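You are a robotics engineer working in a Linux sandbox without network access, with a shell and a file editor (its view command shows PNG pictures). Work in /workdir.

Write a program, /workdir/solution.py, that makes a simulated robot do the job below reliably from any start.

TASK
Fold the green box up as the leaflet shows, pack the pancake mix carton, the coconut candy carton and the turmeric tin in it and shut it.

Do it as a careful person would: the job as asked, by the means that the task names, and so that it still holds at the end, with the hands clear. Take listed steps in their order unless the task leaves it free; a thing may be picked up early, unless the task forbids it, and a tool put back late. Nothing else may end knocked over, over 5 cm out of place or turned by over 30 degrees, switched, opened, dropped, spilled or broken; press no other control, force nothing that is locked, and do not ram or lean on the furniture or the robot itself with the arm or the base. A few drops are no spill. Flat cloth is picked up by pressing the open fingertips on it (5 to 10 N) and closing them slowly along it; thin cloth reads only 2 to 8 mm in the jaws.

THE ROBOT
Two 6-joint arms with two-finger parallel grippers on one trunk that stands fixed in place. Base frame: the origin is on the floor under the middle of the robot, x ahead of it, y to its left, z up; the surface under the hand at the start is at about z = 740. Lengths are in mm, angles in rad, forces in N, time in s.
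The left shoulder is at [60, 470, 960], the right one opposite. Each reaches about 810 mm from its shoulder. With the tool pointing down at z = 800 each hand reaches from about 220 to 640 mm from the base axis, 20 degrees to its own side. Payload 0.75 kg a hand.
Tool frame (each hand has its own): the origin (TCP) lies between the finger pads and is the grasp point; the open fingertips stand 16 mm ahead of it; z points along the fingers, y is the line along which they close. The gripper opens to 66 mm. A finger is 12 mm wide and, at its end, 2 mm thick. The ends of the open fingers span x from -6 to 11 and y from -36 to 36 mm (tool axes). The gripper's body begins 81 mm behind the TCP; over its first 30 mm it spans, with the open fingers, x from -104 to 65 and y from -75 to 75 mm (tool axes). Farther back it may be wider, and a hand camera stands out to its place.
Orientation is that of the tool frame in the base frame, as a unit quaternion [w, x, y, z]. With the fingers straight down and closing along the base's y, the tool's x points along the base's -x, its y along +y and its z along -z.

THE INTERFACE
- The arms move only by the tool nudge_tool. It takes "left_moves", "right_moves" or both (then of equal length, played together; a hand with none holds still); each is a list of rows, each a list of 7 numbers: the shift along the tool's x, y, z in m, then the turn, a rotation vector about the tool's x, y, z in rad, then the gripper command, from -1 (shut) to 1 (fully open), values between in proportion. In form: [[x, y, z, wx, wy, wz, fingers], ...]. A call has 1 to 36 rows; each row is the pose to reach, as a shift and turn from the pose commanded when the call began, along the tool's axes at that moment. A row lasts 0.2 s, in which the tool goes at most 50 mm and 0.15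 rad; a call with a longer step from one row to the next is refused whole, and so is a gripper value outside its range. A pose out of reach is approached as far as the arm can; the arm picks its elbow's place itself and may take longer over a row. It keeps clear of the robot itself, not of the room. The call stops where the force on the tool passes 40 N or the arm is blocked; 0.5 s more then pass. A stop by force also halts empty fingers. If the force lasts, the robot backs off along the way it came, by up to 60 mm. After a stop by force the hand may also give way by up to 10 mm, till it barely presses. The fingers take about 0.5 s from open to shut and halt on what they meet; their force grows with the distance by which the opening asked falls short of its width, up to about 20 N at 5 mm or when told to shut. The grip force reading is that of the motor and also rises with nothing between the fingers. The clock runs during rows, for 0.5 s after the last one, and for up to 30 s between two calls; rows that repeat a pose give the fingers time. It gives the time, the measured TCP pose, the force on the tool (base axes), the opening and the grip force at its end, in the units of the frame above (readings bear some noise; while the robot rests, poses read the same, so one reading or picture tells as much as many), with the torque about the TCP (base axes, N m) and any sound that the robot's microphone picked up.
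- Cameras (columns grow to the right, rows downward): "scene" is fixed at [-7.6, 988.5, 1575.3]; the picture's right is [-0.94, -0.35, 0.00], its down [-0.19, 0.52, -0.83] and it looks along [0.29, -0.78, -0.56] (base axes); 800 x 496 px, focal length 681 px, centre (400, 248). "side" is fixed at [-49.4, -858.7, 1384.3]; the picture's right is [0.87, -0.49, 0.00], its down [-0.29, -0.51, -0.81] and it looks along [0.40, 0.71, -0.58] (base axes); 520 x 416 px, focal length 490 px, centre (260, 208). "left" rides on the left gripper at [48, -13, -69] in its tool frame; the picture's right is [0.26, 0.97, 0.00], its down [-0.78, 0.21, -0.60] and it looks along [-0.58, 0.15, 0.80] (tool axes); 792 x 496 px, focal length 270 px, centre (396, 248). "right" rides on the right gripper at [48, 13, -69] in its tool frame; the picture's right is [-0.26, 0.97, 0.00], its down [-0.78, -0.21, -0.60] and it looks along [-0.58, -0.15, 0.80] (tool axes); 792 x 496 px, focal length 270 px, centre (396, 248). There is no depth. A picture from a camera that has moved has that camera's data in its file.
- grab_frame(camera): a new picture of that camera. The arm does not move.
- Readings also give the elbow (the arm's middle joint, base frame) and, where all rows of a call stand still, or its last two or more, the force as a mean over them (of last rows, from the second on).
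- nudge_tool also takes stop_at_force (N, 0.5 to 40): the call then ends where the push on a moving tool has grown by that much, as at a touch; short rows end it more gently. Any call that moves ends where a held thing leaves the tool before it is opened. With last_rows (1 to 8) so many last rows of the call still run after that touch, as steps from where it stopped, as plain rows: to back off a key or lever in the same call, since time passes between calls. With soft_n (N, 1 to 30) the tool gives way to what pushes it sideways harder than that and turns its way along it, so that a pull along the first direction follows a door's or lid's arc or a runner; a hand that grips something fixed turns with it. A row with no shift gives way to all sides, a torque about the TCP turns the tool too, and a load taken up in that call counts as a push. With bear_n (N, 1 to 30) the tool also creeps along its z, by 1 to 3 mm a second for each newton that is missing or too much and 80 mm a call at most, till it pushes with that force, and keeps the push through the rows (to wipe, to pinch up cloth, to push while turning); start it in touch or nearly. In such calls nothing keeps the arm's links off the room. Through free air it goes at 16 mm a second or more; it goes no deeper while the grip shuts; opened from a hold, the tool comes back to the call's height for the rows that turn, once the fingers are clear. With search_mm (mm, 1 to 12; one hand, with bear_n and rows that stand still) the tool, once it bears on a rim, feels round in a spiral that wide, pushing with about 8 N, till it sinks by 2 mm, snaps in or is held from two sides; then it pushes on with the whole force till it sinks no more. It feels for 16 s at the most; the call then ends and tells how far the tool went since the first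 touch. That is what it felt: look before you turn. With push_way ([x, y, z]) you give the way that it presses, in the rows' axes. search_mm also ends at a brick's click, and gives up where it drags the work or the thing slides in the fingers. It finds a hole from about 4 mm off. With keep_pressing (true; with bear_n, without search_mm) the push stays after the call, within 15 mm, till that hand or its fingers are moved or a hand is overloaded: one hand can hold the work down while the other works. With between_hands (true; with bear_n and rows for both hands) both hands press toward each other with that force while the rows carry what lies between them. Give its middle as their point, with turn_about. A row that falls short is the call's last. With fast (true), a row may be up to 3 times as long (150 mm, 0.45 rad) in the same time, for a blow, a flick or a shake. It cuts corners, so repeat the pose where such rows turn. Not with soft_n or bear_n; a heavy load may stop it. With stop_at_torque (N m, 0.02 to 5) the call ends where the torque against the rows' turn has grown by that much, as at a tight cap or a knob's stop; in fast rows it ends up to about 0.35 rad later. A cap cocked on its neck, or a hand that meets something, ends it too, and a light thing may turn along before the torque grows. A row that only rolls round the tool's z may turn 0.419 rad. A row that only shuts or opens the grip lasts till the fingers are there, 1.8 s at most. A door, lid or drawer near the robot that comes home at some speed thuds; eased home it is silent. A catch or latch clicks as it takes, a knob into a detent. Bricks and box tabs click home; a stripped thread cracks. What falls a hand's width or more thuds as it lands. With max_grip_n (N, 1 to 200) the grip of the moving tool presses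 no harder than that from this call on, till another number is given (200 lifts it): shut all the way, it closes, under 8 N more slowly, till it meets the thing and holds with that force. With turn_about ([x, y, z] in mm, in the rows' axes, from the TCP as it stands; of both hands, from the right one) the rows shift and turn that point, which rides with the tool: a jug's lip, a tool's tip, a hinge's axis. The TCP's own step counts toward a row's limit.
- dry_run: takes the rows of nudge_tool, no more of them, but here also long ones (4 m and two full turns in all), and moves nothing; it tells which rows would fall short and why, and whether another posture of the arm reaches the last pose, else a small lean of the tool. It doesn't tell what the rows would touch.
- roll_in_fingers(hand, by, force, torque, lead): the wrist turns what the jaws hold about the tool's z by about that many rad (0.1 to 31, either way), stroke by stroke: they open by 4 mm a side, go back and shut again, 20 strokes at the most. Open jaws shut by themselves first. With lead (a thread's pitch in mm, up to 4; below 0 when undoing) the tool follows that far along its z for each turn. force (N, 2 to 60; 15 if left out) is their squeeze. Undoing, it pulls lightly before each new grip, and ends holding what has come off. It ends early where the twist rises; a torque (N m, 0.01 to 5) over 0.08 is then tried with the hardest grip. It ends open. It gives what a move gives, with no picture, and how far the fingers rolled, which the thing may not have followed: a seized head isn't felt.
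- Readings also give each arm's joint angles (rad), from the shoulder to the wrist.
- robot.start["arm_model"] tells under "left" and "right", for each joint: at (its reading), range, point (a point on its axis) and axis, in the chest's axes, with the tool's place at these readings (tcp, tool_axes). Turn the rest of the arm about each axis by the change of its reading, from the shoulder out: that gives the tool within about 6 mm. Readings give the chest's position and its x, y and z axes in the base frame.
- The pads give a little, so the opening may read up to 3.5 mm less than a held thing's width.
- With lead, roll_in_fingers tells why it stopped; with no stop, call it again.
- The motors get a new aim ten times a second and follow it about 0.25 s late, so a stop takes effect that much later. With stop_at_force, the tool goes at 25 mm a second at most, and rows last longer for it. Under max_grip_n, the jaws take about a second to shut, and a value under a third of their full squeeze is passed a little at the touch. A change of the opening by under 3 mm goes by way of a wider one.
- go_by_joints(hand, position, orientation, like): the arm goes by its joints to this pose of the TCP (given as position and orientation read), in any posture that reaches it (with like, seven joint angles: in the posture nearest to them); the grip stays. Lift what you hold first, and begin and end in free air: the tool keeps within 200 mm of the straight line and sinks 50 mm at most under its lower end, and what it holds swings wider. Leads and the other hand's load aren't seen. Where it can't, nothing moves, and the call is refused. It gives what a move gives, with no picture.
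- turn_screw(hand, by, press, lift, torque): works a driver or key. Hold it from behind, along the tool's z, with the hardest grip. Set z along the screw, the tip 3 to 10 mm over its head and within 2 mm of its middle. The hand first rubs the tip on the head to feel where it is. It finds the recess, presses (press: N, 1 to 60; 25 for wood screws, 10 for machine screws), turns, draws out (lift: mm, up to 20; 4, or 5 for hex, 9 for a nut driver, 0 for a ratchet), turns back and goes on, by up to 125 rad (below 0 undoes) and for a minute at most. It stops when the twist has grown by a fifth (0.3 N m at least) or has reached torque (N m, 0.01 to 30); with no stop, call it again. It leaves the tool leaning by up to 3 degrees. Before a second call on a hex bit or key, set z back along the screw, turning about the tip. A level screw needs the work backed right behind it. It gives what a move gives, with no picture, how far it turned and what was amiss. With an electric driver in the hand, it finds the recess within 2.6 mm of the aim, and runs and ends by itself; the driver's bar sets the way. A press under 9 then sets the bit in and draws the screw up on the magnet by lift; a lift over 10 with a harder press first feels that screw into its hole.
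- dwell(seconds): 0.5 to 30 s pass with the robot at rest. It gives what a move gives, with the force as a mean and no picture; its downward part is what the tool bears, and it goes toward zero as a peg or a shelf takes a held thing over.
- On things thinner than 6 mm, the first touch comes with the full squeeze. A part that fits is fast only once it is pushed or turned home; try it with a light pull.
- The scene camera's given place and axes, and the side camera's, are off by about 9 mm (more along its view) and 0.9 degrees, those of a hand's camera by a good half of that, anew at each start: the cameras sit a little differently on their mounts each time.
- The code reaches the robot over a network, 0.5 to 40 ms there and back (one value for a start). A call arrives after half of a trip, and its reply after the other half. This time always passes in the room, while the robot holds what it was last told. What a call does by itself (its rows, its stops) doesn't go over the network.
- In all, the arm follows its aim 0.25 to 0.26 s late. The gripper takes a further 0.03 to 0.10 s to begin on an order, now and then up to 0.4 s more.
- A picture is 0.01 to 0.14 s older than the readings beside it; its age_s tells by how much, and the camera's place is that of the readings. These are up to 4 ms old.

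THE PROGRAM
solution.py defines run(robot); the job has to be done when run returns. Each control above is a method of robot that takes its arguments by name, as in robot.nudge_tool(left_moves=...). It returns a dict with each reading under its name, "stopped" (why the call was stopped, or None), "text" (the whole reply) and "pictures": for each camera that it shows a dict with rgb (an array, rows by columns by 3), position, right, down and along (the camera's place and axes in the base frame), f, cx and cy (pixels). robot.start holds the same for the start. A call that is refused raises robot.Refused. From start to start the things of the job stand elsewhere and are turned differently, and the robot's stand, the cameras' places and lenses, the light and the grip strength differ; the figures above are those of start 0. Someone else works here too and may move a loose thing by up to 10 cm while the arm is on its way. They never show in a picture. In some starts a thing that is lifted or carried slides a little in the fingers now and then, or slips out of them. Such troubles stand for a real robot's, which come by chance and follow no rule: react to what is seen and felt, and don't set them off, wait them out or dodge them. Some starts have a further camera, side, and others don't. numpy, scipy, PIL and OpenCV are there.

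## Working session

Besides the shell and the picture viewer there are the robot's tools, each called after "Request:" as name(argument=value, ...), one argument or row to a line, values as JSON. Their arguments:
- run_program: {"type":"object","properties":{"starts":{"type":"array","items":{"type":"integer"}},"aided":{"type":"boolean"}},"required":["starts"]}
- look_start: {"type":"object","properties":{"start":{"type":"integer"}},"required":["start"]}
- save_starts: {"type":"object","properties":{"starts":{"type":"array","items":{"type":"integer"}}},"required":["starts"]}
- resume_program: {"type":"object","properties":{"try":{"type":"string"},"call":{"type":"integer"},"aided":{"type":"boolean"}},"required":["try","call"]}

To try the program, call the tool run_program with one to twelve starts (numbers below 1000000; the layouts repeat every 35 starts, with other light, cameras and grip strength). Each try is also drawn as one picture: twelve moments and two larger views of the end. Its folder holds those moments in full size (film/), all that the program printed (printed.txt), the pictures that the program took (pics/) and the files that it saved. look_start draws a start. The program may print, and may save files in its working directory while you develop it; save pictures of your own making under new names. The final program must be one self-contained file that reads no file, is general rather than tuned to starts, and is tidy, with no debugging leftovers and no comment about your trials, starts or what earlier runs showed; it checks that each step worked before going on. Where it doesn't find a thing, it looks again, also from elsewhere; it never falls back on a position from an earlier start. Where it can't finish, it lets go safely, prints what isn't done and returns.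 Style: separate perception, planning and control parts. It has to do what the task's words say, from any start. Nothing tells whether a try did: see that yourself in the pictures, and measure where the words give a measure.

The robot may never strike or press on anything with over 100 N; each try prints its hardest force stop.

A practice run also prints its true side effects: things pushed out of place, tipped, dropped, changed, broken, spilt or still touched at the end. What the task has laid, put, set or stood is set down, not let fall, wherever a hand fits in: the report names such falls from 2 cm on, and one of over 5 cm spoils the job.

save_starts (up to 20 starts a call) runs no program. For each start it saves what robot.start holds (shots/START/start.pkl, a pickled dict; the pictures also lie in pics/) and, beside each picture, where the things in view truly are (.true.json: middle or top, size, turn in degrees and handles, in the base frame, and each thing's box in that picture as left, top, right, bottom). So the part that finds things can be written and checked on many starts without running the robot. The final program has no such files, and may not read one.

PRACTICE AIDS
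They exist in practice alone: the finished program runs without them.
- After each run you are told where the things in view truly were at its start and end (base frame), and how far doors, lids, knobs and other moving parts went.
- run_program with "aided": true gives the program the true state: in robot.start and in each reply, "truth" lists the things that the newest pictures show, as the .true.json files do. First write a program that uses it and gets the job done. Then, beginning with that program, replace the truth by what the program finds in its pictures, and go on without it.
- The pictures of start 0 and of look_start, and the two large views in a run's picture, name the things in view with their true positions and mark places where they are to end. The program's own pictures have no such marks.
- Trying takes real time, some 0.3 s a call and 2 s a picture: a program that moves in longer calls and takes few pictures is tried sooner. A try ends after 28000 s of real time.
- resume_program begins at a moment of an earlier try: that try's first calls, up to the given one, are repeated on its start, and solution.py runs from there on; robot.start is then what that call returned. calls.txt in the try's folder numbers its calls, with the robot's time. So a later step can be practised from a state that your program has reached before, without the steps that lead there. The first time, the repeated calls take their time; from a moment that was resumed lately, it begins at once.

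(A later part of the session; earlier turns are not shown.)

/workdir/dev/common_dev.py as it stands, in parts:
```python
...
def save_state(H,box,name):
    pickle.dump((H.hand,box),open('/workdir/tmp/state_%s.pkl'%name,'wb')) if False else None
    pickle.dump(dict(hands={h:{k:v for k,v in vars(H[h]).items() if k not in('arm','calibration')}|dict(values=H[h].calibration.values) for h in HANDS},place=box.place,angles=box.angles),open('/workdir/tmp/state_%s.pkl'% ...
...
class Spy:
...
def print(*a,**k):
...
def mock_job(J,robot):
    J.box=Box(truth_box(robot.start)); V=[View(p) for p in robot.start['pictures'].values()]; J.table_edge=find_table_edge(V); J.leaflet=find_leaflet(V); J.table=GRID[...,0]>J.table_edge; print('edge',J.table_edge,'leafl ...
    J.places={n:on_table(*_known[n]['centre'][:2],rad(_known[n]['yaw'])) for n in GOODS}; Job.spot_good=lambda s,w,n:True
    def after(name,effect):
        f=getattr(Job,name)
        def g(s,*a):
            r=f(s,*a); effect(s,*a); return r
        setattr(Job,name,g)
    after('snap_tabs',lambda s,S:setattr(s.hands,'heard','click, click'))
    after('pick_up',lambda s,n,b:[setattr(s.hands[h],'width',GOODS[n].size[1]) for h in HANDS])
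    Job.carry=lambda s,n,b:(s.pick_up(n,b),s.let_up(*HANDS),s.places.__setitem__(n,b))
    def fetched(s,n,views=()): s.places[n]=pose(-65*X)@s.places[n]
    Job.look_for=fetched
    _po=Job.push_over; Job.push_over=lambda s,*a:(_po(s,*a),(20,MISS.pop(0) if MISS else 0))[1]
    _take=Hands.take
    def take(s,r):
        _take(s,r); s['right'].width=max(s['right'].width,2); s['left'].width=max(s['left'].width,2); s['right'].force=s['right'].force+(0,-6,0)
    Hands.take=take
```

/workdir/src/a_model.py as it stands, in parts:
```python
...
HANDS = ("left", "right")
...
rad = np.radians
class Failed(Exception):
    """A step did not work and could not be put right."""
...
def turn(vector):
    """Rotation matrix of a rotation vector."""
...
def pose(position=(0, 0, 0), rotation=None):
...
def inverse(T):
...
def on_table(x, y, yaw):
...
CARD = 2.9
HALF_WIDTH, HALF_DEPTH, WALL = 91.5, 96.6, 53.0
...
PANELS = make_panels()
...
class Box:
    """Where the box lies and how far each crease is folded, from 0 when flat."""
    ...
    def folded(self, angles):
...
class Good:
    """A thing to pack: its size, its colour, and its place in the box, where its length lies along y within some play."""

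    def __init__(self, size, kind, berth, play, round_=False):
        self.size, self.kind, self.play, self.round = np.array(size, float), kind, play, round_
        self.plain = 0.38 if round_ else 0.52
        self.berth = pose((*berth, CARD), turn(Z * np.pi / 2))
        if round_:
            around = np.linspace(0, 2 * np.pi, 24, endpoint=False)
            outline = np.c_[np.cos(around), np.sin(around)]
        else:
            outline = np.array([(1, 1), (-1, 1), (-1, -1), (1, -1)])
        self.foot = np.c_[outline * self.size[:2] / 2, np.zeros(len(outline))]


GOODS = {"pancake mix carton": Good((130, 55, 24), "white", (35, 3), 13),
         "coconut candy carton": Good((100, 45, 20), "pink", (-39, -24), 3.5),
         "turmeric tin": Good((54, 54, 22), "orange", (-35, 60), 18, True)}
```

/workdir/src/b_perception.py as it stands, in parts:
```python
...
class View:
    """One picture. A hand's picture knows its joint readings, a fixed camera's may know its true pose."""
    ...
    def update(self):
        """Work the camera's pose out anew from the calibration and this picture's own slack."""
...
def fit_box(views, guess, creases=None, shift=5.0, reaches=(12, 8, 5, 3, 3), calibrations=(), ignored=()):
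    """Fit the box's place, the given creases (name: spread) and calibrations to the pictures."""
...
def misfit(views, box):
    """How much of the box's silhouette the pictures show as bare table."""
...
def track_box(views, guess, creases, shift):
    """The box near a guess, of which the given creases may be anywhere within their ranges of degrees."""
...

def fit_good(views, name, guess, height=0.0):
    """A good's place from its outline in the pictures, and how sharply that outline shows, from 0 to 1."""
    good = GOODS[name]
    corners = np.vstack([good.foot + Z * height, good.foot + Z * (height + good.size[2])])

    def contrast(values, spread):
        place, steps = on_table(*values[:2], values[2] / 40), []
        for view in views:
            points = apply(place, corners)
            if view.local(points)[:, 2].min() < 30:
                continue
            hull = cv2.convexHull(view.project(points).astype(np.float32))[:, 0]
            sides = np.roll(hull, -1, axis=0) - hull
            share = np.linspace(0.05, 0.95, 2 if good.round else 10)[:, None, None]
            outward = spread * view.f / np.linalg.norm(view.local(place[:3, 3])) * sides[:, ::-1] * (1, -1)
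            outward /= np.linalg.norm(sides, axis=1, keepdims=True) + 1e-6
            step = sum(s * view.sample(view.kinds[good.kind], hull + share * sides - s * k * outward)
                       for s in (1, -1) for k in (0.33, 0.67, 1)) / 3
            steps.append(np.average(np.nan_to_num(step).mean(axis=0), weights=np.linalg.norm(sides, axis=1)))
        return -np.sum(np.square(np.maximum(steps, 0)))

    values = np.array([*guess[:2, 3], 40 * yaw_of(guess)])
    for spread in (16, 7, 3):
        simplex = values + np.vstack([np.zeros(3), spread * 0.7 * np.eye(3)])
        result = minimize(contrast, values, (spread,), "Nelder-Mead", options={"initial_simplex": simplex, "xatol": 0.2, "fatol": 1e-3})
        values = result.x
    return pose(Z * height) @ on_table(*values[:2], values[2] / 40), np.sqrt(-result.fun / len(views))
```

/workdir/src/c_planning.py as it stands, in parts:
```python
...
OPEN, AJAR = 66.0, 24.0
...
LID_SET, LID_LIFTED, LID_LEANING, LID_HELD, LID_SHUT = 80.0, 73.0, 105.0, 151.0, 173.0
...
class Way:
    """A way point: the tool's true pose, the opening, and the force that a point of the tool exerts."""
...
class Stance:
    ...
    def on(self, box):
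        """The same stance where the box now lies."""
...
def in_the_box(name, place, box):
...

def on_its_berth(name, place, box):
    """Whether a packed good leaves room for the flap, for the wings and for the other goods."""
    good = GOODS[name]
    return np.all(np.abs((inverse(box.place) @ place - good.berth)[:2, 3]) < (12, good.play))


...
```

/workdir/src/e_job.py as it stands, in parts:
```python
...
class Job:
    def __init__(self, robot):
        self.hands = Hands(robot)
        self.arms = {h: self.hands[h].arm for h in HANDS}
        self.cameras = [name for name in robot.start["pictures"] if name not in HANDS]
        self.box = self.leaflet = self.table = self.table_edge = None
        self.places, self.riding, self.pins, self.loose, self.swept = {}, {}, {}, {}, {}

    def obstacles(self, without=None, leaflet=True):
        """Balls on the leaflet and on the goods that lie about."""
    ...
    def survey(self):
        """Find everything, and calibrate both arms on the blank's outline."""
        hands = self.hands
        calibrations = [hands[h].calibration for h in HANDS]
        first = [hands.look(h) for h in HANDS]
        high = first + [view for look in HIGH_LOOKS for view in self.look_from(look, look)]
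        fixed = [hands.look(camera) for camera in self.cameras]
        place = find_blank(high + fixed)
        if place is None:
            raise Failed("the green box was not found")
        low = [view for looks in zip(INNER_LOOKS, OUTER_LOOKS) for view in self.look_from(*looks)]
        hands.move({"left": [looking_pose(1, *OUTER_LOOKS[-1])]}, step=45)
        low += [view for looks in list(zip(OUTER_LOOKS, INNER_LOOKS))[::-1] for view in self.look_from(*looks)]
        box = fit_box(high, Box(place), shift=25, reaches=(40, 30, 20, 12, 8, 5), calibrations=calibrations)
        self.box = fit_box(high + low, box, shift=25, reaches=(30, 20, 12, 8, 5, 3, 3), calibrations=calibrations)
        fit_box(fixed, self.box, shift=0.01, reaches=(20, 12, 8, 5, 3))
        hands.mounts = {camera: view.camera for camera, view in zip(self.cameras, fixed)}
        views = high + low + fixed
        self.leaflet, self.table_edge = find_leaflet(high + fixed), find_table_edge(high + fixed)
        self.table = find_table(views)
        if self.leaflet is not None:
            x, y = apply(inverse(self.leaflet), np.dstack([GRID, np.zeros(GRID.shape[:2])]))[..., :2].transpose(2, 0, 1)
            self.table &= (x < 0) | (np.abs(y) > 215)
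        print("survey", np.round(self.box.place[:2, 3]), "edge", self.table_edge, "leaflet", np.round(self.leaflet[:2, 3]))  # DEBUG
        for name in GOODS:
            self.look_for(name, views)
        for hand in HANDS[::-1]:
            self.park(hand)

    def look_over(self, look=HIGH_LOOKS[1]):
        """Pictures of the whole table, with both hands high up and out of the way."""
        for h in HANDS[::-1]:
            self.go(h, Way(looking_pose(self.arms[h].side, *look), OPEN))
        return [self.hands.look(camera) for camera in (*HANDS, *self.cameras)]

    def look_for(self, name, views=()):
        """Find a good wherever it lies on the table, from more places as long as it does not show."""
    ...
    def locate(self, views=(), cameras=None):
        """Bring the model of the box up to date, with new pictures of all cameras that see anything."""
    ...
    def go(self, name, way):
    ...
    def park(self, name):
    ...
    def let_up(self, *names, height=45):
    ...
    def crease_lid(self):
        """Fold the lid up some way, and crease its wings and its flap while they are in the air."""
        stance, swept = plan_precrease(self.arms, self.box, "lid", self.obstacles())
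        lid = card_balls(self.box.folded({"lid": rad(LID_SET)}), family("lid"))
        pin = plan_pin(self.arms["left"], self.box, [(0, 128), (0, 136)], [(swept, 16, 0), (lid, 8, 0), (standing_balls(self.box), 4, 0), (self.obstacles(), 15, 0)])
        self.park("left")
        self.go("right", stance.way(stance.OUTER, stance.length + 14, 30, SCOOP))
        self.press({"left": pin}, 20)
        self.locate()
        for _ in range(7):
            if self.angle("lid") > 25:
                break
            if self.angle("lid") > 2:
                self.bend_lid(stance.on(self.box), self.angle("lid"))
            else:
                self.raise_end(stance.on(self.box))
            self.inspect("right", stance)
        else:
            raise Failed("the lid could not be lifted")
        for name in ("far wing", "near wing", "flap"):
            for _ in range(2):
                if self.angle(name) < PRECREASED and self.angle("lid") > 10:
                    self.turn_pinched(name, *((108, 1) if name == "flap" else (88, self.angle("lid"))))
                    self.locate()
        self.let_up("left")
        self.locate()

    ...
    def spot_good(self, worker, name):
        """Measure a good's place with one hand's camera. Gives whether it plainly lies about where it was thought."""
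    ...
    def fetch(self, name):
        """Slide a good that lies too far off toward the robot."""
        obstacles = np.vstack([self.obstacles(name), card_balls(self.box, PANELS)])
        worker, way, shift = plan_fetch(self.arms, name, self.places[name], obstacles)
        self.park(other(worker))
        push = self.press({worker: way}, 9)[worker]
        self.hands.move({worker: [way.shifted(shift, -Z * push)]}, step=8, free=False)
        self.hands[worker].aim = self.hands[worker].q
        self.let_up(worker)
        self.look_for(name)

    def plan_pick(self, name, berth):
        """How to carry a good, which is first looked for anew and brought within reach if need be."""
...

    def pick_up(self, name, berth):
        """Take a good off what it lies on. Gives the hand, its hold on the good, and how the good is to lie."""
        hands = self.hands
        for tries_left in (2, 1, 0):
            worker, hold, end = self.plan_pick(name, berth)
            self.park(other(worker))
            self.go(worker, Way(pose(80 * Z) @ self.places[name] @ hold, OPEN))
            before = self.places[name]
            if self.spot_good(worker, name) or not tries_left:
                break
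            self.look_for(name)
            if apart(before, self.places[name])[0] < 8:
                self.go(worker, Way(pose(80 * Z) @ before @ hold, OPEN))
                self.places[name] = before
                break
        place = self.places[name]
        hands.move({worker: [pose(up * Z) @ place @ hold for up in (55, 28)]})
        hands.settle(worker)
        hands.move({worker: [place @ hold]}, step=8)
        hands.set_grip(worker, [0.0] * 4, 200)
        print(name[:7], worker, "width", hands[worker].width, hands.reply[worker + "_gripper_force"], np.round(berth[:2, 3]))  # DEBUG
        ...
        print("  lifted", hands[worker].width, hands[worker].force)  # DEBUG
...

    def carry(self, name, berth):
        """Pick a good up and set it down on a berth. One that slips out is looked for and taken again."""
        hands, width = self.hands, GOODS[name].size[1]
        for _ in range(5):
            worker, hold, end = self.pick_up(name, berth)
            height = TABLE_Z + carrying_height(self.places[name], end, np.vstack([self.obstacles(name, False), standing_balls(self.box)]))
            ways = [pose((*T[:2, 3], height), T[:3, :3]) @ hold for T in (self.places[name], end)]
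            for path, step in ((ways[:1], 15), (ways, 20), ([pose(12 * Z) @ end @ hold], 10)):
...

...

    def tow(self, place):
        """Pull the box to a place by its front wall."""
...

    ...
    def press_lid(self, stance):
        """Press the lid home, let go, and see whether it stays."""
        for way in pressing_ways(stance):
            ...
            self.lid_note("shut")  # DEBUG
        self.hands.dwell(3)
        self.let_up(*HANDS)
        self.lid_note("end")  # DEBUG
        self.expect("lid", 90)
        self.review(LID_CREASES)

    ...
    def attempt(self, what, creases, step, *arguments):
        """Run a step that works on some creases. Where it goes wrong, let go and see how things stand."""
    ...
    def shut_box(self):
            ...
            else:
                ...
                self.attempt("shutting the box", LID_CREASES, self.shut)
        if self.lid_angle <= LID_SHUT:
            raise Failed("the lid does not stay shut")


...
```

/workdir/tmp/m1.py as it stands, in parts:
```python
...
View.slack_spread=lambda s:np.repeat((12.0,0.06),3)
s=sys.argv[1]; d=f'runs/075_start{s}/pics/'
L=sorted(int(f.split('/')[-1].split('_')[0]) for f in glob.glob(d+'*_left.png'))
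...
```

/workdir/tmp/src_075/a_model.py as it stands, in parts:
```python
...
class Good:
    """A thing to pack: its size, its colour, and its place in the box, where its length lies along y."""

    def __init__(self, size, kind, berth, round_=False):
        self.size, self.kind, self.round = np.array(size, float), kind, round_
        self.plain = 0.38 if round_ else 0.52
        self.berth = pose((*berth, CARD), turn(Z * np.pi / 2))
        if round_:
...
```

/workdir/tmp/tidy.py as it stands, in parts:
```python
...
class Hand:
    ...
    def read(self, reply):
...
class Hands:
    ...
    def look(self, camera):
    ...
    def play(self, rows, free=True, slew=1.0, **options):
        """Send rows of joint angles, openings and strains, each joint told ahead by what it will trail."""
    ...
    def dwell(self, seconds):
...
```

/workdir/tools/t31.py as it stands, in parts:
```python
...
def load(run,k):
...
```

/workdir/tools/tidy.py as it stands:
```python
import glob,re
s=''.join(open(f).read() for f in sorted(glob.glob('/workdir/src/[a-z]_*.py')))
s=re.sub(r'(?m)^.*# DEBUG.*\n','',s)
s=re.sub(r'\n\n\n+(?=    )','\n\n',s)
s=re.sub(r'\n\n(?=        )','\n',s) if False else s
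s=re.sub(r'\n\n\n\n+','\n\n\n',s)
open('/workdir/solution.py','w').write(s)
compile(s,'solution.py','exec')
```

```bash
cd /workdir; python3 - <<'E'
def sub(f,a,b):
    s=open(f).read(); assert a in s,(f,a); open(f,'w').write(s.replace(a,b))
m='src/a_model.py'; j='src/e_job.py'; p='src/c_planning.py'; b='src/b_perception.py'
sub(m,'''its place in the box, where its length lies along y within some play."""

    def __init__(self, size, kind, berth, play, round_=False):''','''its place in the box, where its length lies along y.

    play is how far it may lie off that place along y, where that matters for the flap and for the other goods.
    """

    def __init__(self, size, kind, berth, play=None, round_=False):''')
sub(m,'"white", (35, 3), 13)','"white", (35, 3))')
sub(m,'"pink", (-39, -24), 3.5)','"pink", (-39, -25), play=3.5)')
sub(m,'(-35, 60), 18, True)','(-35, 60), round_=True)')
sub(p,'''def on_its_berth(name, place, box):
    """Whether a packed good leaves room for the flap, for the wings and for the other goods."""
    good = GOODS[name]
    return np.all(np.abs((inverse(box.place) @ place - good.berth)[:2, 3]) < (12, good.play))
''','''def overhead_way(box):
    """Where the left hand's camera looks straight down into the box."""
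    return Way(box.place @ pose((-35, 48, 108), turn(-Z * np.pi / 2) @ turn(Y * rad(24)) @ np.diag([-1.0, 1, -1])), OPEN)
''')
sub(b,'''def fit_good(views''','''def place_in_box(view, name, box, guess):
    """A packed good's place in the box's frame, or None. Both are fitted to one picture, so the camera's errors cancel."""
    seen = track_box([view], box, {}, 9)
    place, sharpness = fit_good([view], name, seen.place @ guess, CARD)
    return inverse(seen.place) @ place if sharpness > GOODS[name].plain and misfit([view], seen) < 0.1 else None


def fit_good(views''')
sub(j,'''    def pick_up(self, name, berth):
        """Take a good off what it lies on. Gives''','''    def pick_up(self, name, berth, measured):
        """Take a good off what it lies on. Gives''')
sub(j,"if self.spot_good(worker, name) or not tries_left:","if measured or self.spot_good(worker, name) or not tries_left:")
sub(j,'''    def carry(self, name, berth):''','''    def carry(self, name, berth, measured=False):''')
sub(j,"self.pick_up(name, berth)\n","self.pick_up(name, berth, measured)\n")
sub(j,'''            self.let_up(worker)
            self.look_for(name)
        raise Failed(f"the {name} could not be carried")''','''            self.let_up(worker)
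            self.look_for(name)
            measured = False
        raise Failed(f"the {name} could not be carried")''')
sub(j,'''    def tow(self, place):''','''    def adjust(self, name):
        """Look down on a packed good, and shift it as long as it lies too far off its berth."""
        good = GOODS[name]
        for tries_left in (2, 1, 0):
            self.park("right")
            self.go("left", overhead_way(self.box))
            place = place_in_box(self.hands.look("left"), name, self.box, inverse(self.box.place) @ self.places[name])
            if place is None:
                raise Failed(f"the {name} does not show plainly")
            self.places[name], off = self.box.place @ place, place[1, 3] - good.berth[1, 3]
            print(f"The {name} lies {off:.0f} mm behind its berth.")
            if abs(off) < good.play or not tries_left:
                break
            self.carry(name, self.box.place @ good.berth, measured=True)
        self.locate()

    def tow(self, place):''')
sub(j,'''        for name in GOODS:
            for _ in range(4):
                self.attempt("packing the " + name, (), self.pack, name)
                if on_its_berth(name, self.places[name], self.box):
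                    break
            if not in_the_box(name, self.places[name], self.box):
                raise Failed(f"the {name} could not be packed")
            self.riding[name] = inverse(self.box.place) @ self.places[name]
            print(f"The {name} lies in the box at", self.riding[name][:2, 3].round())
''','''        for name, good in GOODS.items():
            for _ in range(3):
                self.attempt("packing the " + name, (), self.pack, name)
                if good.play and in_the_box(name, self.places[name], self.box):
                    self.attempt("adjusting the " + name, (), self.adjust, name)
                if in_the_box(name, self.places[name], self.box):
                    self.riding[name] = inverse(self.box.place) @ self.places[name]
                    break
            else:
                raise Failed(f"the {name} could not be packed")
''')
sub(j,'''        """Press the lid home, let go, and see whether it stays."""''','''        """Press the lid home, feel whether it gets there, let go, and see whether it stays."""''')
sub(j,'''        self.hands.dwell(3)
        self.let_up(*HANDS)
''','''        self.hands.dwell(3)
        self.home = stance.place(self.hands["left"].pose, stance.OUTER)[1] < WALL + 4
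        self.let_up(*HANDS)
''')
sub(j,'''        self.places, self.riding, self.pins, self.loose, self.swept = {}, {}, {}, {}, {}
''','''        self.places, self.riding, self.pins, self.loose, self.swept = {}, {}, {}, {}, {}
        self.home = False
''')
sub(j,'''        for _ in range(5):
            if self.lid_angle > LID_SHUT:
                return
            if self.lid_angle > 160:''','''        for _ in range(5):
            if self.lid_angle > 160:''')
sub(j,'''        if self.lid_angle <= LID_SHUT:
            raise Failed("the lid does not stay shut")''','''            if self.home and self.lid_angle > LID_SHUT:
                return
        raise Failed("the lid does not go home and stay there")''')
sub('dev/common_dev.py',"after('pick_up',lambda s,n,b:","after('pick_up',lambda s,n,b,m:")
sub('dev/common_dev.py',"Job.carry=lambda s,n,b:(s.pick_up(n,b),","OFF=[-10,0]; globals()['place_in_box']=lambda v,n,b,g:pose(Y*OFF.pop(0))@g\n    Job.carry=lambda s,n,b,measured=False:(s.pick_up(n,b,measured),")
E
grep -n "hands.dwell(3)" -A3 src/e_job.py | tail -6
python3 tools/tidy.py; cp solution.py tmp/tidy_076.py; cat tmp/tidy_076.py dev/common_dev.py dev/e32.py > solution.py; (cd tmp; for k in 3 7 12 19; do (LAYOUT=$k START=$k N=1200 python3 ../tools/mock.py 2>&1 | grep -E "Trouble|Stopped|Error|END|Traceback|berth|shutting|pressing" | sed "s/^/$k: /") & done; wait); cp tmp/tidy_076.py solution.py
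cat > tmp/m2.py <<'E'
import sys,glob,json,numpy as np,cv2
sys.path.insert(0,'/workdir/tmp')
from tidy_076 import *
from PIL import Image
s,n=sys.argv[1:3]; d=f'runs/075_start{s}/pics/'
p=json.load(open(d+f'{n}_left.json')); p['rgb']=np.array(Image.open(d+f'{n}_left.png').convert('RGB'))
ang={k:rad(90) for k in PANELS if k not in('floor','back','lid','flap')}|{'lid':rad(7),'flap':rad(60),'far wing':rad(104),'near wing':rad(98)}
View.slack_spread=lambda s:np.repeat((12.0,0.06),3)
best=None
for dx,dy in ((0,0),(14,0),(-14,0),(0,14),(0,-14),(-35,0),(35,0),(55,0)):
    v=View(p); b=fit_box([v],Box(on_table(388+dx,36+dy,np.pi)).folded(ang),shift=10,reaches=(40,30,20,12,8,5,3,3)); m=misfit([v],b)
    if best is None or m<best[0]: best=(m,v,b)
m,v,b=best; C=v.camera.copy(); View.slack_spread=lambda s:np.repeat((1.5,0.005),3)
out=[]
for e,t in (((0,0,0),(0,0,0)),((0,6,0),(0,0,0)),((0,0,4),(.03,0,0)),((5,0,-4),(-.03,.02,0))):
    v.given=pose(C[:3,3]+e,turn(np.array(t,float))@C[:3,:3]); v.slack=np.zeros(6); v.update()
    r=place_in_box(v,'coconut candy carton',b,GOODS['coconut candy carton'].berth); out.append(None if r is None else round(r[1,3]+25,1))
print(s,round(m,3),out)
E
(for a in "112 761" "117 746" "108 703" "101 746" "121 803" "118 799"; do OMP_NUM_THREADS=1 python3 tmp/m2.py $a 2>&1 | tail -1 & done; wait)
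```

```text
716-        free = Way(back[-1].T, 40.0)
--
811:        self.hands.dwell(3)
812-        self.home = stance.place(self.hands["left"].pose, stance.OUTER)[1] < WALL + 4
813-        self.let_up(*HANDS)
814-        self.lid_note("end")  # DEBUG
7: MOCK unreachable left [ 1.16  1.22  1.65 -1.41  0.36  1.87] ['get_behind', 'keep_pressing', 'move', 'play']
7: MOCK unreachable right [0.87 1.21 1.17 0.69 0.56 0.48] ['get_behind', 'keep_pressing', 'move', 'play']
7: MOCK unreachable left [ 1.16  1.22  1.65 -1.41  0.36  1.87] ['get_behind', 'keep_pressing', 'move', 'play']
7: MOCK unreachable right [0.87 1.21 1.17 0.69 0.56 0.48] ['get_behind', 'keep_pressing', 'move', 'play']
7: The coconut candy carton lies -10 mm behind its berth.
7: The coconut candy carton lies 0 mm behind its berth.
7: After shutting the box, in degrees: back 88, lid 90
7: END t0 178 ['pancake mix carton', 'coconut candy carton', 'turmeric tin']
12: MOCK unreachable left [ 1.16  1.22  1.65 -1.41  0.36  1.87] ['get_behind', 'keep_pressing', 'move', 'play']
12: MOCK unreachable right [0.87 1.21 1.17 0.69 0.56 0.48] ['get_behind', 'keep_pressing', 'move', 'play']
12: MOCK unreachable left [ 1.16  1.22  1.65 -1.41  0.36  1.87] ['get_behind', 'keep_pressing', 'move', 'play']
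12: MOCK unreachable right [0.87 1.21 1.17 0.69 0.56 0.48] ['get_behind', 'keep_pressing', 'move', 'play']
12: The coconut candy carton lies -10 mm behind its berth.
12: The coconut candy carton lies 0 mm behind its berth.
12: After shutting the box, in degrees: back 88, lid 90
12: END t0 178 ['pancake mix carton', 'coconut candy carton', 'turmeric tin']
3: MOCK unreachable left [ 1.16  1.22  1.65 -1.41  0.37  1.87] ['get_behind', 'keep_pressing', 'move', 'play']
3: MOCK unreachable right [0.87 1.21 1.17 0.69 0.56 0.48] ['get_behind', 'keep_pressing', 'move', 'play']
3: MOCK unreachable left [ 1.16  1.22  1.65 -1.41  0.37  1.87] ['get_behind', 'keep_pressing', 'move', 'play']
3: MOCK unreachable right [0.87 1.21 1.17 0.69 0.56 0.48] ['get_behind', 'keep_pressing', 'move', 'play']
3: The coconut candy carton lies -10 mm behind its berth.
3: The coconut candy carton lies 0 mm behind its berth.
3: After shutting the box, in degrees: back 88, lid 90
3: END t0 178 ['pancake mix carton', 'coconut candy carton', 'turmeric tin']
19: MOCK unreachable left [ 1.16  1.22  1.65 -1.41  0.37  1.87] ['get_behind', 'keep_pressing', 'move', 'play']
19: MOCK unreachable right [0.87 1.21 1.17 0.69 0.56 0.48] ['get_behind', 'keep_pressing', 'move', 'play']
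19: MOCK unreachable left [ 1.16  1.22  1.65 -1.41  0.37  1.87] ['get_behind', 'keep_pressing', 'move', 'play']
19: MOCK unreachable right [0.87 1.21 1.17 0.69 0.56 0.48] ['get_behind', 'keep_pressing', 'move', 'play']
19: The coconut candy carton lies -10 mm behind its berth.
19: The coconut candy carton lies 0 mm behind its berth.
19: After shutting the box, in degrees: back 88, lid 90
19: END t0 178 ['pancake mix carton', 'coconut candy carton', 'turmeric tin']
101 0.004 [np.float64(-6.1), np.float64(-6.1), np.float64(-6.0), np.float64(-6.7)]
117 0.149 [None, None, None, None]
112 0.041 [np.float64(-10.0), np.float64(-10.0), np.float64(-8.6), np.float64(-10.8)]
108 0.004 [np.float64(-0.8), np.float64(-0.7), np.float64(1.7), np.float64(-2.9)]
118 0.014 [np.float64(-2.6), np.float64(-2.6), np.float64(-0.9), np.float64(-3.2)]
121 0.004 [np.float64(-0.5), np.float64(-0.5), np.float64(0.2), np.float64(-3.6)]
```

```bash
cd /workdir; sed -i 's/lies {off:.0f} mm behind its berth/lies {off:+.0f} mm off its berth/' src/e_job.py; python3 tools/tidy.py; cp solution.py tmp/tidy_076.py; cp -r src tmp/src_076; diff tmp/tidy_075.py solution.py | grep "^[<>]" | cut -c1-170 | head -130
```

```text
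<     """A thing to pack: its size, its colour, and its place in the box, where its length lies along y."""
>     """A thing to pack: its size, its colour, and its place in the box, where its length lies along y.
<     def __init__(self, size, kind, berth, round_=False):
<         self.size, self.kind, self.round = np.array(size, float), kind, round_
>     play is how far it may lie off that place along y, where that matters for the flap and for the other goods.
>     """
> 
>     def __init__(self, size, kind, berth, play=None, round_=False):
>         self.size, self.kind, self.play, self.round = np.array(size, float), kind, play, round_
< GOODS = {"pancake mix carton": Good((130, 55, 24), "white", (35, 0)),
<          "coconut candy carton": Good((100, 45, 20), "pink", (-39, -25)),
<          "turmeric tin": Good((54, 54, 22), "orange", (-35, 59), True)}
> GOODS = {"pancake mix carton": Good((130, 55, 24), "white", (35, 3)),
>          "coconut candy carton": Good((100, 45, 20), "pink", (-39, -25), play=3.5),
>          "turmeric tin": Good((54, 54, 22), "orange", (-35, 60), round_=True)}
> def place_in_box(view, name, box, guess):
>     """A packed good's place in the box's frame, or None. Both are fitted to one picture, so the camera's errors cancel."""
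>     seen = track_box([view], box, {}, 9)
>     place, sharpness = fit_good([view], name, seen.place @ guess, CARD)
>     return inverse(seen.place) @ place if sharpness > GOODS[name].plain and misfit([view], seen) < 0.1 else None
> 
> 
> def overhead_way(box):
>     """Where the left hand's camera looks straight down into the box."""
>     return Way(box.place @ pose((-35, 48, 108), turn(-Z * np.pi / 2) @ turn(Y * rad(24)) @ np.diag([-1.0, 1, -1])), OPEN)
> 
> 
>         self.home = False
>     def set_aside(self, name, target):
>         self.carry(name, free_spot(name, self.places[name], self.box, target, self.table, self.table_edge, self.obstacles(name)))
> 
<         for name in sorted(GOODS, key=lambda name: -abs(self.places[name][1, 3])):
>         """Take the goods out of the way of the blank and of the hands that fold it."""
>         for name in 2 * sorted(GOODS, key=lambda name: -abs(self.places[name][1, 3])):
<                 self.carry(name, free_spot(name, self.places[name], self.box, target, self.table, self.table_edge, self.obstacles(name)))
>                 self.attempt(f"setting the {name} aside", (), self.set_aside, name, target)
<         """How to carry a good, which is first brought within reach if need be."""
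<         for tries_left in (2, 1, 0):
>         """How to carry a good, which is first looked for anew and brought within reach if need be."""
>         for remedy in (self.look_for, self.fetch, self.fetch, None):
<             if tries_left:
<                 self.fetch(name)
>             if remedy:
>                 remedy(name)
<     def pick_up(self, name, berth):
>     def pick_up(self, name, berth, measured):
<             if self.spot_good(worker, name) or not tries_left:
>             if measured or self.spot_good(worker, name) or not tries_left:
<     def carry(self, name, berth):
>     def carry(self, name, berth, measured=False):
<             worker, hold, end = self.pick_up(name, berth)
>             worker, hold, end = self.pick_up(name, berth, measured)
>             measured = False
<         if in_the_box(name, self.places[name], self.box):
<             self.riding[name] = inverse(self.box.place) @ self.places[name]
> 
>     def adjust(self, name):
>         """Look down on a packed good, and shift it as long as it lies too far off its berth."""
>         good = GOODS[name]
>         for tries_left in (2, 1, 0):
>             self.park("right")
>             self.go("left", overhead_way(self.box))
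>             place = place_in_box(self.hands.look("left"), name, self.box, inverse(self.box.place) @ self.places[name])
>             if place is None:
>                 raise Failed(f"the {name} does not show plainly")
>             self.places[name], off = self.box.place @ place, place[1, 3] - good.berth[1, 3]
>             print(f"The {name} lies {off:+.0f} mm off its berth.")
>             if abs(off) < good.play or not tries_left:
>                 break
>             self.carry(name, self.box.place @ good.berth, measured=True)
>         self.locate()
<         """Press the lid home, let go, and see whether it stays."""
>         """Press the lid home, feel whether it gets there, let go, and see whether it stays."""
>         self.home = stance.place(self.hands["left"].pose, stance.OUTER)[1] < WALL + 4
<         for name in GOODS:
>         for name, good in GOODS.items():
<                 if name not in self.riding:
<                     self.attempt("packing the " + name, (), self.pack, name)
<             if name not in self.riding:
>                 self.attempt("packing the " + name, (), self.pack, name)
>                 if good.play and in_the_box(name, self.places[name], self.box):
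>                     self.attempt("adjusting the " + name, (), self.adjust, name)
>                 if in_the_box(name, self.places[name], self.box):
>                     self.riding[name] = inverse(self.box.place) @ self.places[name]
>                     break
>             else:
<             if self.lid_angle > LID_SHUT:
<                 return
<         if self.lid_angle <= LID_SHUT:
<             raise Failed("the lid does not stay shut")
>             if self.home and self.lid_angle > LID_SHUT:
>                 return
>         raise Failed("the lid does not go home and stay there")
```

Request:
run_program(
  starts=[124,117,141,142,146,149,151,155,161,164,168,169],
  aided=false,
)

```text
start 124: the program ran to its end; ended at 1288 s after 836 calls; force stops 0; side effects: none; picture: runs/076_start124/film.png
truly, at the start (base frame, mm): green box middle [388.0, 75.0, 741.0], turned 165.0 degrees; pancake mix carton middle [324.0, -379.0, 752.0], turned 39.0 degrees; green box inside top [388.0, 73.0, 743.0], turned 165.0 degrees; coconut candy carton middle [384.0, 501.0, 750.0], turned -111.0 degrees; turmeric tin middle [533.0, 344.0, 751.0], turned -120.0 degrees; green box right back ear middle [243.0, -14.0, 741.0], turned to 0.0 degrees (shut 90.0, open 0.0); green box back wall middle [357.0, -44.0, 741.0], turned to -0.0 degrees (shut 90.0, open 0.0); green box right side middle [274.0, 105.0, 741.0], turned to 0.0 degrees (shut 90.0, open 0.0); green box right lid wing middle [222.0, -135.0, 741.0], turned to 0.0 degrees (shut 90.0, open 0.0); green box lid middle [327.0, -159.0, 741.0], turned to 0.0 degrees (shut 90.0, open 0.0); green box inner wall middle [434.0, 252.0, 741.0], turned to -0.0 degrees (shut 90.0,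 open 0.0); green box wall top middle [427.0, 223.0, 741.0], turned to -0.0 degrees (shut 90.0, open 0.0); green box front wall middle [419.0, 194.0, 741.0], turned to -0.0 degrees (shut 90.0, open 0.0); green box left back ear middle [471.0, -73.0, 741.0], turned to 0.0 degrees (shut 90.0, open 0.0); green box right front ear middle [305.0, 223.0, 741.0], turned to -0.0 degrees (shut 90.0, open 0.0); green box left lid wing middle [431.0, -189.0, 741.0], turned to 0.0 degrees (shut 90.0, open 0.0)
truly, at the end (base frame, mm): green box inside top [388.0, 37.0, 743.0], turned 178.0 degrees; green box wall top middle [392.0, 132.0, 795.0], turned to 90.0 degrees (shut 90.0, open 0.0); green box front wall middle [393.0, 135.0, 768.0], turned to 89.5 degrees (shut 90.0, open 0.0); green box inner wall middle [392.0, 128.0, 768.0], turned to 89.2 degrees (shut 90.0, open 0.0); green box back wall middle [384.0, -59.0, 768.0], turned to 87.8 degrees (shut 90.0, open 0.0); green box lid middle [388.0, 31.0, 791.0], turned to 94.3 degrees (shut 90.0, open 0.0); green box right side middle [297.0, 42.0, 768.0], turned to 89.9 degrees (shut 90.0, open 0.0); green box right lid wing middle [305.0, 38.0, 770.0], turned to 100.3 degrees (shut 90.0, open 0.0); green box left lid wing middle [472.0, 31.0, 770.0], turned to 99.2 degrees (shut 90.0, open 0.0); green box left side middle [480.0, 35.0, 768.0], turned to 89.6 degrees (shut 90.0, open 0.0)
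truly, parts that move: green box right back ear turns from 90 (shut) to 0 (open) degrees: 0 at the start, -53.6 to 158.2 on the way, 89.5 at the end; green box back wall turns from 90 (shut) to 0 (open) degrees: -0 at the start, -2.2 to 90.5 on the way, 87.8 at the end; green box right side turns from 90 (shut) to 0 (open) degrees: 0 at the start, 0 to 153.3 on the way, 89.9 at the end; green box right lid wing turns from 90 (shut) to 0 (open) degrees: 0 at the start, 0 to 170.2 on the way, 100.3 at the end; green box lid turns from 90 (shut) to 0 (open) degrees: 0 at the start, -0.4 to 94.3 on the way, 94.3 at the end; green box inner wall turns from 90 (shut) to 0 (open) degrees: -0 at the start, -0 to 109.3 on the way, 89.2 at the end; green box wall top turns from 90 (shut) to 0 (open) degrees: -0 at the start, -0 to 97.5 on the way, 90 at the end; green box front wall turns from 90 (shut) to 0 (open) degrees: -0 at the start, -0.1 to 90.8 on the way, 89.5 at the end
After folding the far side, in degrees: far side 81, far front ear -5, far back ear -5
After folding the far side, in degrees: far side 92, far front ear -24, far back ear -24
After folding the near side, in degrees: near side 92, near front ear -24, near back ear -24
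After folding the front ears, in degrees: near front ear 88, far front ear 88
After folding the back ears, in degrees: near back ear 88, far back ear 88
After folding the front wall, in degrees: front 89, top 180, inner 90
After creasing the lid, in degrees: far wing 47, near wing 48, flap 74, lid 5
After folding the far wing, in degrees: far wing 104
After folding the near wing, in degrees: near wing 102
The coconut candy carton lies -2 mm off its berth.
Trouble with shutting the box: no arm posture was found for raising the lid
After shutting the box, in degrees: back -0, lid 7
After shutting the box, in degrees: back 94, lid 85
The box is folded, packed and shut.

start 117: the program ran to its end; ended at 1239 s after 786 calls; force stops 0; side effects: none; picture: runs/076_start117/film.png
truly, at the start (base frame, mm): green box middle [459.0, 78.0, 741.0], turned -175.0 degrees; pancake mix carton middle [408.0, -432.0, 752.0], turned -172.0 degrees; green box inside top [459.0, 76.0, 743.0], turned -175.0 degrees; coconut candy carton middle [631.0, 349.0, 750.0], turned -27.0 degrees; turmeric tin middle [300.0, 374.0, 751.0], turned -114.0 degrees; green box right front ear middle [330.0, 189.0, 741.0], turned to -0.0 degrees (shut 90.0, open 0.0); green box wall top middle [444.0, 230.0, 741.0], turned to -0.0 degrees (shut 90.0, open 0.0); green box inner wall middle [441.0, 260.0, 741.0], turned to -0.0 degrees (shut 90.0, open 0.0); green box front wall middle [447.0, 201.0, 741.0], turned to -0.0 degrees (shut 90.0, open 0.0); green box right side middle [341.0, 67.0, 741.0], turned to 0.0 degrees (shut 90.0, open 0.0); green box right back ear middle [353.0, -55.0, 741.0], turned to 0.0 degrees (shut 90.0, open 0.0); green box left front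 ear middle [565.0, 211.0, 741.0], turned to -0.0 degrees (shut 90.0, open 0.0); green box right lid wing middle [374.0, -176.0, 741.0], turned to 0.0 degrees (shut 90.0, open 0.0); green box back wall middle [470.0, -45.0, 741.0], turned to -0.0 degrees (shut 90.0, open 0.0); green box left side middle [576.0, 89.0, 741.0], turned to 0.0 degrees (shut 90.0, open 0.0); green box lid middle [481.0, -162.0, 741.0], turned to 0.0 degrees (shut 90.0, open 0.0)
truly, at the end (base frame, mm): green box inside top [386.0, 36.0, 743.0], turned 180.0 degrees; green box wall top middle [386.0, 131.0, 794.0], turned to 91.6 degrees (shut 90.0, open 0.0); green box front wall middle [386.0, 134.0, 768.0], turned to 89.5 degrees (shut 90.0, open 0.0); green box inner wall middle [386.0, 127.0, 768.0], turned to 87.6 degrees (shut 90.0, open 0.0); green box back wall middle [385.0, -59.0, 768.0], turned to 89.8 degrees (shut 90.0, open 0.0); green box lid middle [386.0, 32.0, 791.0], turned to 92.3 degrees (shut 90.0, open 0.0); green box right side middle [294.0, 38.0, 768.0], turned to 89.5 degrees (shut 90.0, open 0.0); green box left side middle [478.0, 37.0, 768.0], turned to 89.5 degrees (shut 90.0, open 0.0)
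truly, parts that move: green box right front ear turns from 90 (shut) to 0 (open) degrees: -0 at the start, -52 to 154.1 on the way, 89.6 at the end; green box wall top turns from 90 (shut) to 0 (open) degrees: -0 at the start, -0 to 97.3 on the way, 91.6 at the end; green box inner wall turns from 90 (shut) to 0 (open) degrees: -0 at the start, -0 to 109.9 on the way, 87.6 at the end; green box front wall turns from 90 (shut) to 0 (open) degrees: -0 at the start, -0.1 to 90.6 on the way, 89.5 at the end; green box right side turns from 90 (shut) to 0 (open) degrees: 0 at the start, 0 to 155.4 on the way, 89.5 at the end; green box right back ear turns from 90 (shut) to 0 (open) degrees: 0 at the start, -60.7 to 159 on the way, 89.6 at the end; green box left front ear turns from 90 (shut) to 0 (open) degrees: -0 at the start, -50.6 to 155.7 on the way, 89.6 at the end; green box right lid wing turns from 90 (shut) to 0 (open) degrees: 0 at the start, 0 to 169.4 on the way, 99.8 at the end
After folding the far side, in degrees: far side 85, far front ear -11, far back ear -11
After folding the far side, in degrees: far side 92, far front ear -24, far back ear -24
After folding the near side, in degrees: near side 92, near front ear -24, near back ear -24
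After folding the front ears, in degrees: near front ear 88, far front ear 88
After folding the back ears, in degrees: near back ear 88, far back ear 88
After folding the front wall, in degrees: front 90, top 180, inner 90
After creasing the lid, in degrees: far wing 45, near wing 48, flap 81, lid 5
After folding the far wing, in degrees: far wing 107
After folding the near wing, in degrees: near wing 101
The coconut candy carton lies -10 mm off its berth.
The coconut candy carton lies +2 mm off its berth.
After shutting the box, in degrees: back 90, lid 87
The box is folded, packed and shut.

start 141: the program ran to its end; ended at 1138 s after 779 calls; force stops 0; side effects: none; picture: runs/076_start141/film.png
truly, at the start (base frame, mm): green box middle [449.0, 106.0, 741.0], turned 178.0 degrees; pancake mix carton middle [502.0, -442.0, 752.0], turned 96.0 degrees; green box inside top [449.0, 104.0, 743.0], turned 178.0 degrees; coconut candy carton middle [494.0, 387.0, 750.0], turned -168.0 degrees; turmeric tin middle [654.0, 269.0, 751.0], turned -119.0 degrees; green box right lid wing middle [331.0, -134.0, 741.0], turned to 0.0 degrees (shut 90.0, open 0.0); green box right back ear middle [326.0, -11.0, 741.0], turned to 0.0 degrees (shut 90.0, open 0.0); green box lid middle [439.0, -135.0, 741.0], turned to 0.0 degrees (shut 90.0, open 0.0); green box back wall middle [444.0, -17.0, 741.0], turned to -0.0 degrees (shut 90.0, open 0.0); green box wall top middle [455.0, 259.0, 741.0], turned to -0.0 degrees (shut 90.0, open 0.0); green box front wall middle [454.0, 229.0, 741.0], turned to -0.0 degrees (shut 90.0, open 0.0); green box right front ear middle [336.0, 233.0, 741.0], turned to -0.0 degrees (shut 90.0, open 0.0);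 green box inner wall middle [457.0, 288.0, 741.0], turned to -0.0 degrees (shut 90.0, open 0.0); green box lid flap middle [434.0, -248.0, 741.0], turned to 0.0 degrees (shut 90.0, open 0.0); green box right side middle [331.0, 111.0, 741.0], turned to 0.0 degrees (shut 90.0, open 0.0); green box left lid wing middle [546.0, -143.0, 741.0], turned to 0.0 degrees (shut 90.0, open 0.0)
truly, at the end (base frame, mm): green box inside top [389.0, 33.0, 743.0], turned 179.0 degrees; green box wall top middle [391.0, 128.0, 795.0], turned to 89.2 degrees (shut 90.0, open 0.0); green box front wall middle [391.0, 132.0, 768.0], turned to 89.5 degrees (shut 90.0, open 0.0); green box inner wall middle [391.0, 125.0, 768.0], turned to 90.0 degrees (shut 90.0, open 0.0); green box back wall middle [387.0, -62.0, 768.0], turned to 88.8 degrees (shut 90.0, open 0.0); green box lid middle [389.0, 29.0, 791.0], turned to 93.2 degrees (shut 90.0, open 0.0); green box right side middle [297.0, 37.0, 768.0], turned to 89.7 degrees (shut 90.0, open 0.0); green box right lid wing middle [303.0, 34.0, 770.0], turned to 92.2 degrees (shut 90.0, open 0.0); green box left side middle [481.0, 33.0, 768.0], turned to 89.5 degrees (shut 90.0, open 0.0)
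truly, parts that move: green box right lid wing turns from 90 (shut) to 0 (open) degrees: 0 at the start, -0.5 to 157.2 on the way, 92.2 at the end; green box right back ear turns from 90 (shut) to 0 (open) degrees: 0 at the start, -60 to 156.5 on the way, 89.5 at the end; green box lid turns from 90 (shut) to 0 (open) degrees: 0 at the start, -0.3 to 93.2 on the way, 93.2 at the end; green box back wall turns from 90 (shut) to 0 (open) degrees: -0 at the start, -1.9 to 90.5 on the way, 88.8 at the end; green box wall top turns from 90 (shut) to 0 (open) degrees: -0 at the start, -0 to 97.5 on the way, 89.2 at the end; green box front wall turns from 90 (shut) to 0 (open) degrees: -0 at the start, -0.1 to 90.9 on the way, 89.5 at the end; green box right front ear turns from 90 (shut) to 0 (open) degrees: -0 at the start, -52.6 to 154.4 on the way, 89.6 at the end; green box inner wall turns from 90 (shut) to 0 (open) degrees: -0 at the start, -0 to 109.8 on the way, 90 at the end
After folding the far side, in degrees: far side 91, far front ear -22, far back ear -22
After folding the near side, in degrees: near side 92, near front ear -24, near back ear -24
After folding the front ears, in degrees: near front ear 88, far front ear 88
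After folding the back ears, in degrees: near back ear 88, far back ear 88
After folding the front wall, in degrees: front 89, top 180, inner 90
After creasing the lid, in degrees: far wing 46, near wing 48, flap 76, lid 6
After folding the far wing, in degrees: far wing 106
After folding the near wing, in degrees: near wing 90
The coconut candy carton lies -2 mm off its berth.
After shutting the box, in degrees: back 92, lid 86
The box is folded, packed and shut.

start 142: the program ran to its end; ended at 1244 s after 835 calls; force stops 0; side effects: none; picture: runs/076_start142/film.png
truly, at the start (base frame, mm): green box middle [452.0, 101.0, 741.0], turned 147.0 degrees; pancake mix carton middle [420.0, -397.0, 752.0], turned -48.0 degrees; green box inside top [451.0, 100.0, 743.0], turned 147.0 degrees; coconut candy carton middle [411.0, 419.0, 750.0], turned 164.0 degrees; turmeric tin middle [608.0, 330.0, 751.0], turned -38.0 degrees; green box lid middle [319.0, -100.0, 741.0], turned to -0.0 degrees (shut 90.0, open 0.0); green box left lid wing middle [407.0, -163.0, 741.0], turned to 0.0 degrees (shut 90.0, open 0.0); green box back wall middle [384.0, -2.0, 741.0], turned to -0.0 degrees (shut 90.0, open 0.0); green box right lid wing middle [227.0, -44.0, 741.0], turned to 0.0 degrees (shut 90.0, open 0.0); green box lid flap middle [256.0, -195.0, 741.0], turned to 0.0 degrees (shut 90.0, open 0.0); green box left back ear middle [483.0, -66.0, 741.0], turned to 0.0 degrees (shut 90.0, open 0.0); green box right back ear middle [286.0, 64.0, 741.0], turned to 0.0 degrees (shut 90.0, open 0.0); green box right side middle [354.0, 166.0, 741.0], turned to 0.0 degrees (shut 90.0, open 0.0); green box right front ear middle [421.0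, 268.0, 741.0], turned to -0.0 degrees (shut 90.0, open 0.0); green box left side middle [551.0, 36.0, 741.0], turned to 0.0 degrees (shut 90.0, open 0.0); green box front wall middle [520.0, 204.0, 741.0], turned to -0.0 degrees (shut 90.0, open 0.0)
truly, at the end (base frame, mm): green box inside top [392.0, 35.0, 743.0], turned 178.0 degrees; green box wall top middle [394.0, 131.0, 794.0], turned to 91.3 degrees (shut 90.0, open 0.0); green box front wall middle [394.0, 134.0, 768.0], turned to 89.5 degrees (shut 90.0, open 0.0); green box back wall middle [389.0, -59.0, 768.0], turned to 90.0 degrees (shut 90.0, open 0.0); green box lid middle [392.0, 32.0, 791.0], turned to 92.1 degrees (shut 90.0, open 0.0); green box right side middle [300.0, 40.0, 768.0], turned to 90.1 degrees (shut 90.0, open 0.0); green box right lid wing middle [308.0, 37.0, 770.0], turned to 98.3 degrees (shut 90.0, open 0.0); green box left lid wing middle [474.0, 33.0, 771.0], turned to 101.5 degrees (shut 90.0, open 0.0); green box left side middle [483.0, 35.0, 768.0], turned to 89.5 degrees (shut 90.0, open 0.0)
truly, parts that move: green box lid turns from 90 (shut) to 0 (open) degrees: -0 at the start, -0.3 to 92.1 on the way, 92.1 at the end; green box left lid wing turns from 90 (shut) to 0 (open) degrees: 0 at the start, 0 to 172 on the way, 101.5 at the end; green box back wall turns from 90 (shut) to 0 (open) degrees: -0 at the start, -2.2 to 90.5 on the way, 90 at the end; green box right lid wing turns from 90 (shut) to 0 (open) degrees: 0 at the start, -0.2 to 166.7 on the way, 98.3 at the end; green box lid flap turns from 90 (shut) to 0 (open) degrees: 0 at the start, -0.6 to 117.3 on the way, 88.1 at the end; green box left back ear turns from 90 (shut) to 0 (open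) degrees: 0 at the start, -49.9 to 155.8 on the way, 90 at the end; green box right back ear turns from 90 (shut) to 0 (open) degrees: 0 at the start, -57.7 to 159.5 on the way, 90.1 at the end; green box right side turns from 90 (shut) to 0 (open) degrees: 0 at the start, 0 to 154.5 on the way, 90.1 at the end
After folding the far side, in degrees: far side 92, far front ear -24, far back ear -24
After folding the near side, in degrees: near side 92, near front ear -24, near back ear -24
After folding the front ears, in degrees: near front ear 88, far front ear 88
After folding the back ears, in degrees: near back ear 88, far back ear 88
After folding the front wall, in degrees: front 89, top 180, inner 90
After creasing the lid, in degrees: far wing 46, near wing 46, flap 56, lid 6
After folding the far wing, in degrees: far wing 104
After folding the near wing, in degrees: near wing 101
The coconut candy carton lies +1 mm off its berth.
After shutting the box, in degrees: back 90, lid 89
The box is folded, packed and shut.

start 146: the program ran to its end; ended at 1351 s after 932 calls; force stops 1, the hardest at 43 N; side effects: none; picture: runs/076_start146/film.png
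truly, at the start (base frame, mm): green box middle [475.0, -30.0, 741.0], turned 168.0 degrees; pancake mix carton middle [598.0, -497.0, 752.0], turned -169.0 degrees; green box inside top [474.0, -31.0, 743.0], turned 168.0 degrees; coconut candy carton middle [672.0, 263.0, 750.0], turned -105.0 degrees; turmeric tin middle [482.0, 308.0, 751.0], turned -50.0 degrees; green box right back ear middle [333.0, -124.0, 741.0], turned to 0.0 degrees (shut 90.0, open 0.0); green box right side middle [359.0, -4.0, 741.0], turned to -0.0 degrees (shut 90.0, open 0.0); green box back wall middle [449.0, -150.0, 741.0], turned to -0.0 degrees (shut 90.0, open 0.0); green box right front ear middle [385.0, 115.0, 741.0], turned to -0.0 degrees (shut 90.0, open 0.0); green box right lid wing middle [317.0, -246.0, 741.0], turned to 0.0 degrees (shut 90.0, open 0.0); green box lid middle [424.0, -265.0, 741.0], turned to 0.0 degrees (shut 90.0, open 0.0); green box front wall middle [501.0, 91.0, 741.0], turned to -0.0 degrees (shut 90.0, open 0.0); green box wall top middle [507.0, 120.0, 741.0], turned to -0.0 degrees (shut 90.0, open 0.0); green box inner wall middle [513.0, 149.0, 741.0], turned to -0.0 degrees (shut 90.0, open 0.0); green box left back ear middle [564.0, -174.0, 741.0], turned to 0.0 degrees (shut 90.0, open 0.0); green box left lid wing middle [528.0, -292.0, 741.0], turned to 0.0 degrees (shut 90.0, open 0.0)
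truly, at the end (base frame, mm): green box middle [407.0, 39.0, 741.0], turned 179.0 degrees; green box inside top [407.0, 37.0, 743.0], turned 179.0 degrees; green box wall top middle [408.0, 132.0, 795.0], turned to 87.0 degrees (shut 90.0, open 0.0); green box front wall middle [408.0, 136.0, 768.0], turned to 89.5 degrees (shut 90.0, open 0.0); green box inner wall middle [408.0, 128.0, 769.0], turned to 92.3 degrees (shut 90.0, open 0.0); green box back wall middle [406.0, -59.0, 768.0], turned to 88.0 degrees (shut 90.0, open 0.0); green box right side middle [316.0, 40.0, 768.0], turned to 89.6 degrees (shut 90.0, open 0.0); green box lid middle [407.0, 32.0, 791.0], turned to 94.1 degrees (shut 90.0, open 0.0); green box left lid wing middle [490.0, 34.0, 771.0], turned to 101.6 degrees (shut 90.0, open 0.0); green box left side middle [499.0, 38.0, 768.0], turned to 89.6 degrees (shut 90.0, open 0.0)
truly, parts that move: green box right back ear turns from 90 (shut) to 0 (open) degrees: 0 at the start, -59.6 to 157.8 on the way, 90 at the end; green box right side turns from 90 (shut) to 0 (open) degrees: -0 at the start, -0.1 to 155.1 on the way, 89.6 at the end; green box back wall turns from 90 (shut) to 0 (open) degrees: -0 at the start, -2 to 90.5 on the way, 88 at the end; green box right front ear turns from 90 (shut) to 0 (open) degrees: -0 at the start, -51.9 to 152.5 on the way, 89.6 at the end; green box right lid wing turns from 90 (shut) to 0 (open) degrees: 0 at the start, -0.2 to 168.7 on the way, 99.7 at the end; green box lid turns from 90 (shut) to 0 (open) degrees: 0 at the start, -0.2 to 94.1 on the way, 94.1 at the end; green box front wall turns from 90 (shut) to 0 (open) degrees: -0 at the start, -0.1 to 90.5 on the way, 89.5 at the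 end; green box wall top turns from 90 (shut) to 0 (open) degrees: -0 at the start, -0.4 to 97.5 on the way, 87 at the end
After folding the far side, in degrees: far side 89, far front ear -20, far back ear -20
Trouble with folding the near side: a pose was out of reach
After folding the near side, in degrees: near side 5, near front ear 13, near back ear -3
Trouble with placing the box: stopped in row 1 (right hand): the force on the tool passed its limit at 43 N (the readings are from after the stop); the commanded pose is now the measured one
After folding the near side, in degrees: near side 92, near front ear -24, near back ear -24
After folding the front ears, in degrees: near front ear 88, far front ear 88
After folding the back ears, in degrees: near back ear 88, far back ear 88
After folding the front wall, in degrees: front 89, top 180, inner 90
After creasing the lid, in degrees: far wing 48, near wing 49, flap 59, lid 7
After folding the far wing, in degrees: far wing 112
After folding the near wing, in degrees: near wing 93
The coconut candy carton lies -10 mm off its berth.
The coconut candy carton lies +5 mm off its berth.
The coconut candy carton lies -1 mm off its berth.
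After shutting the box, in degrees: back 90, lid 87
The box is folded, packed and shut.

start 149: the program ran to its end; ended at 1291 s after 823 calls; force stops 0; side effects: none; picture: runs/076_start149/film.png
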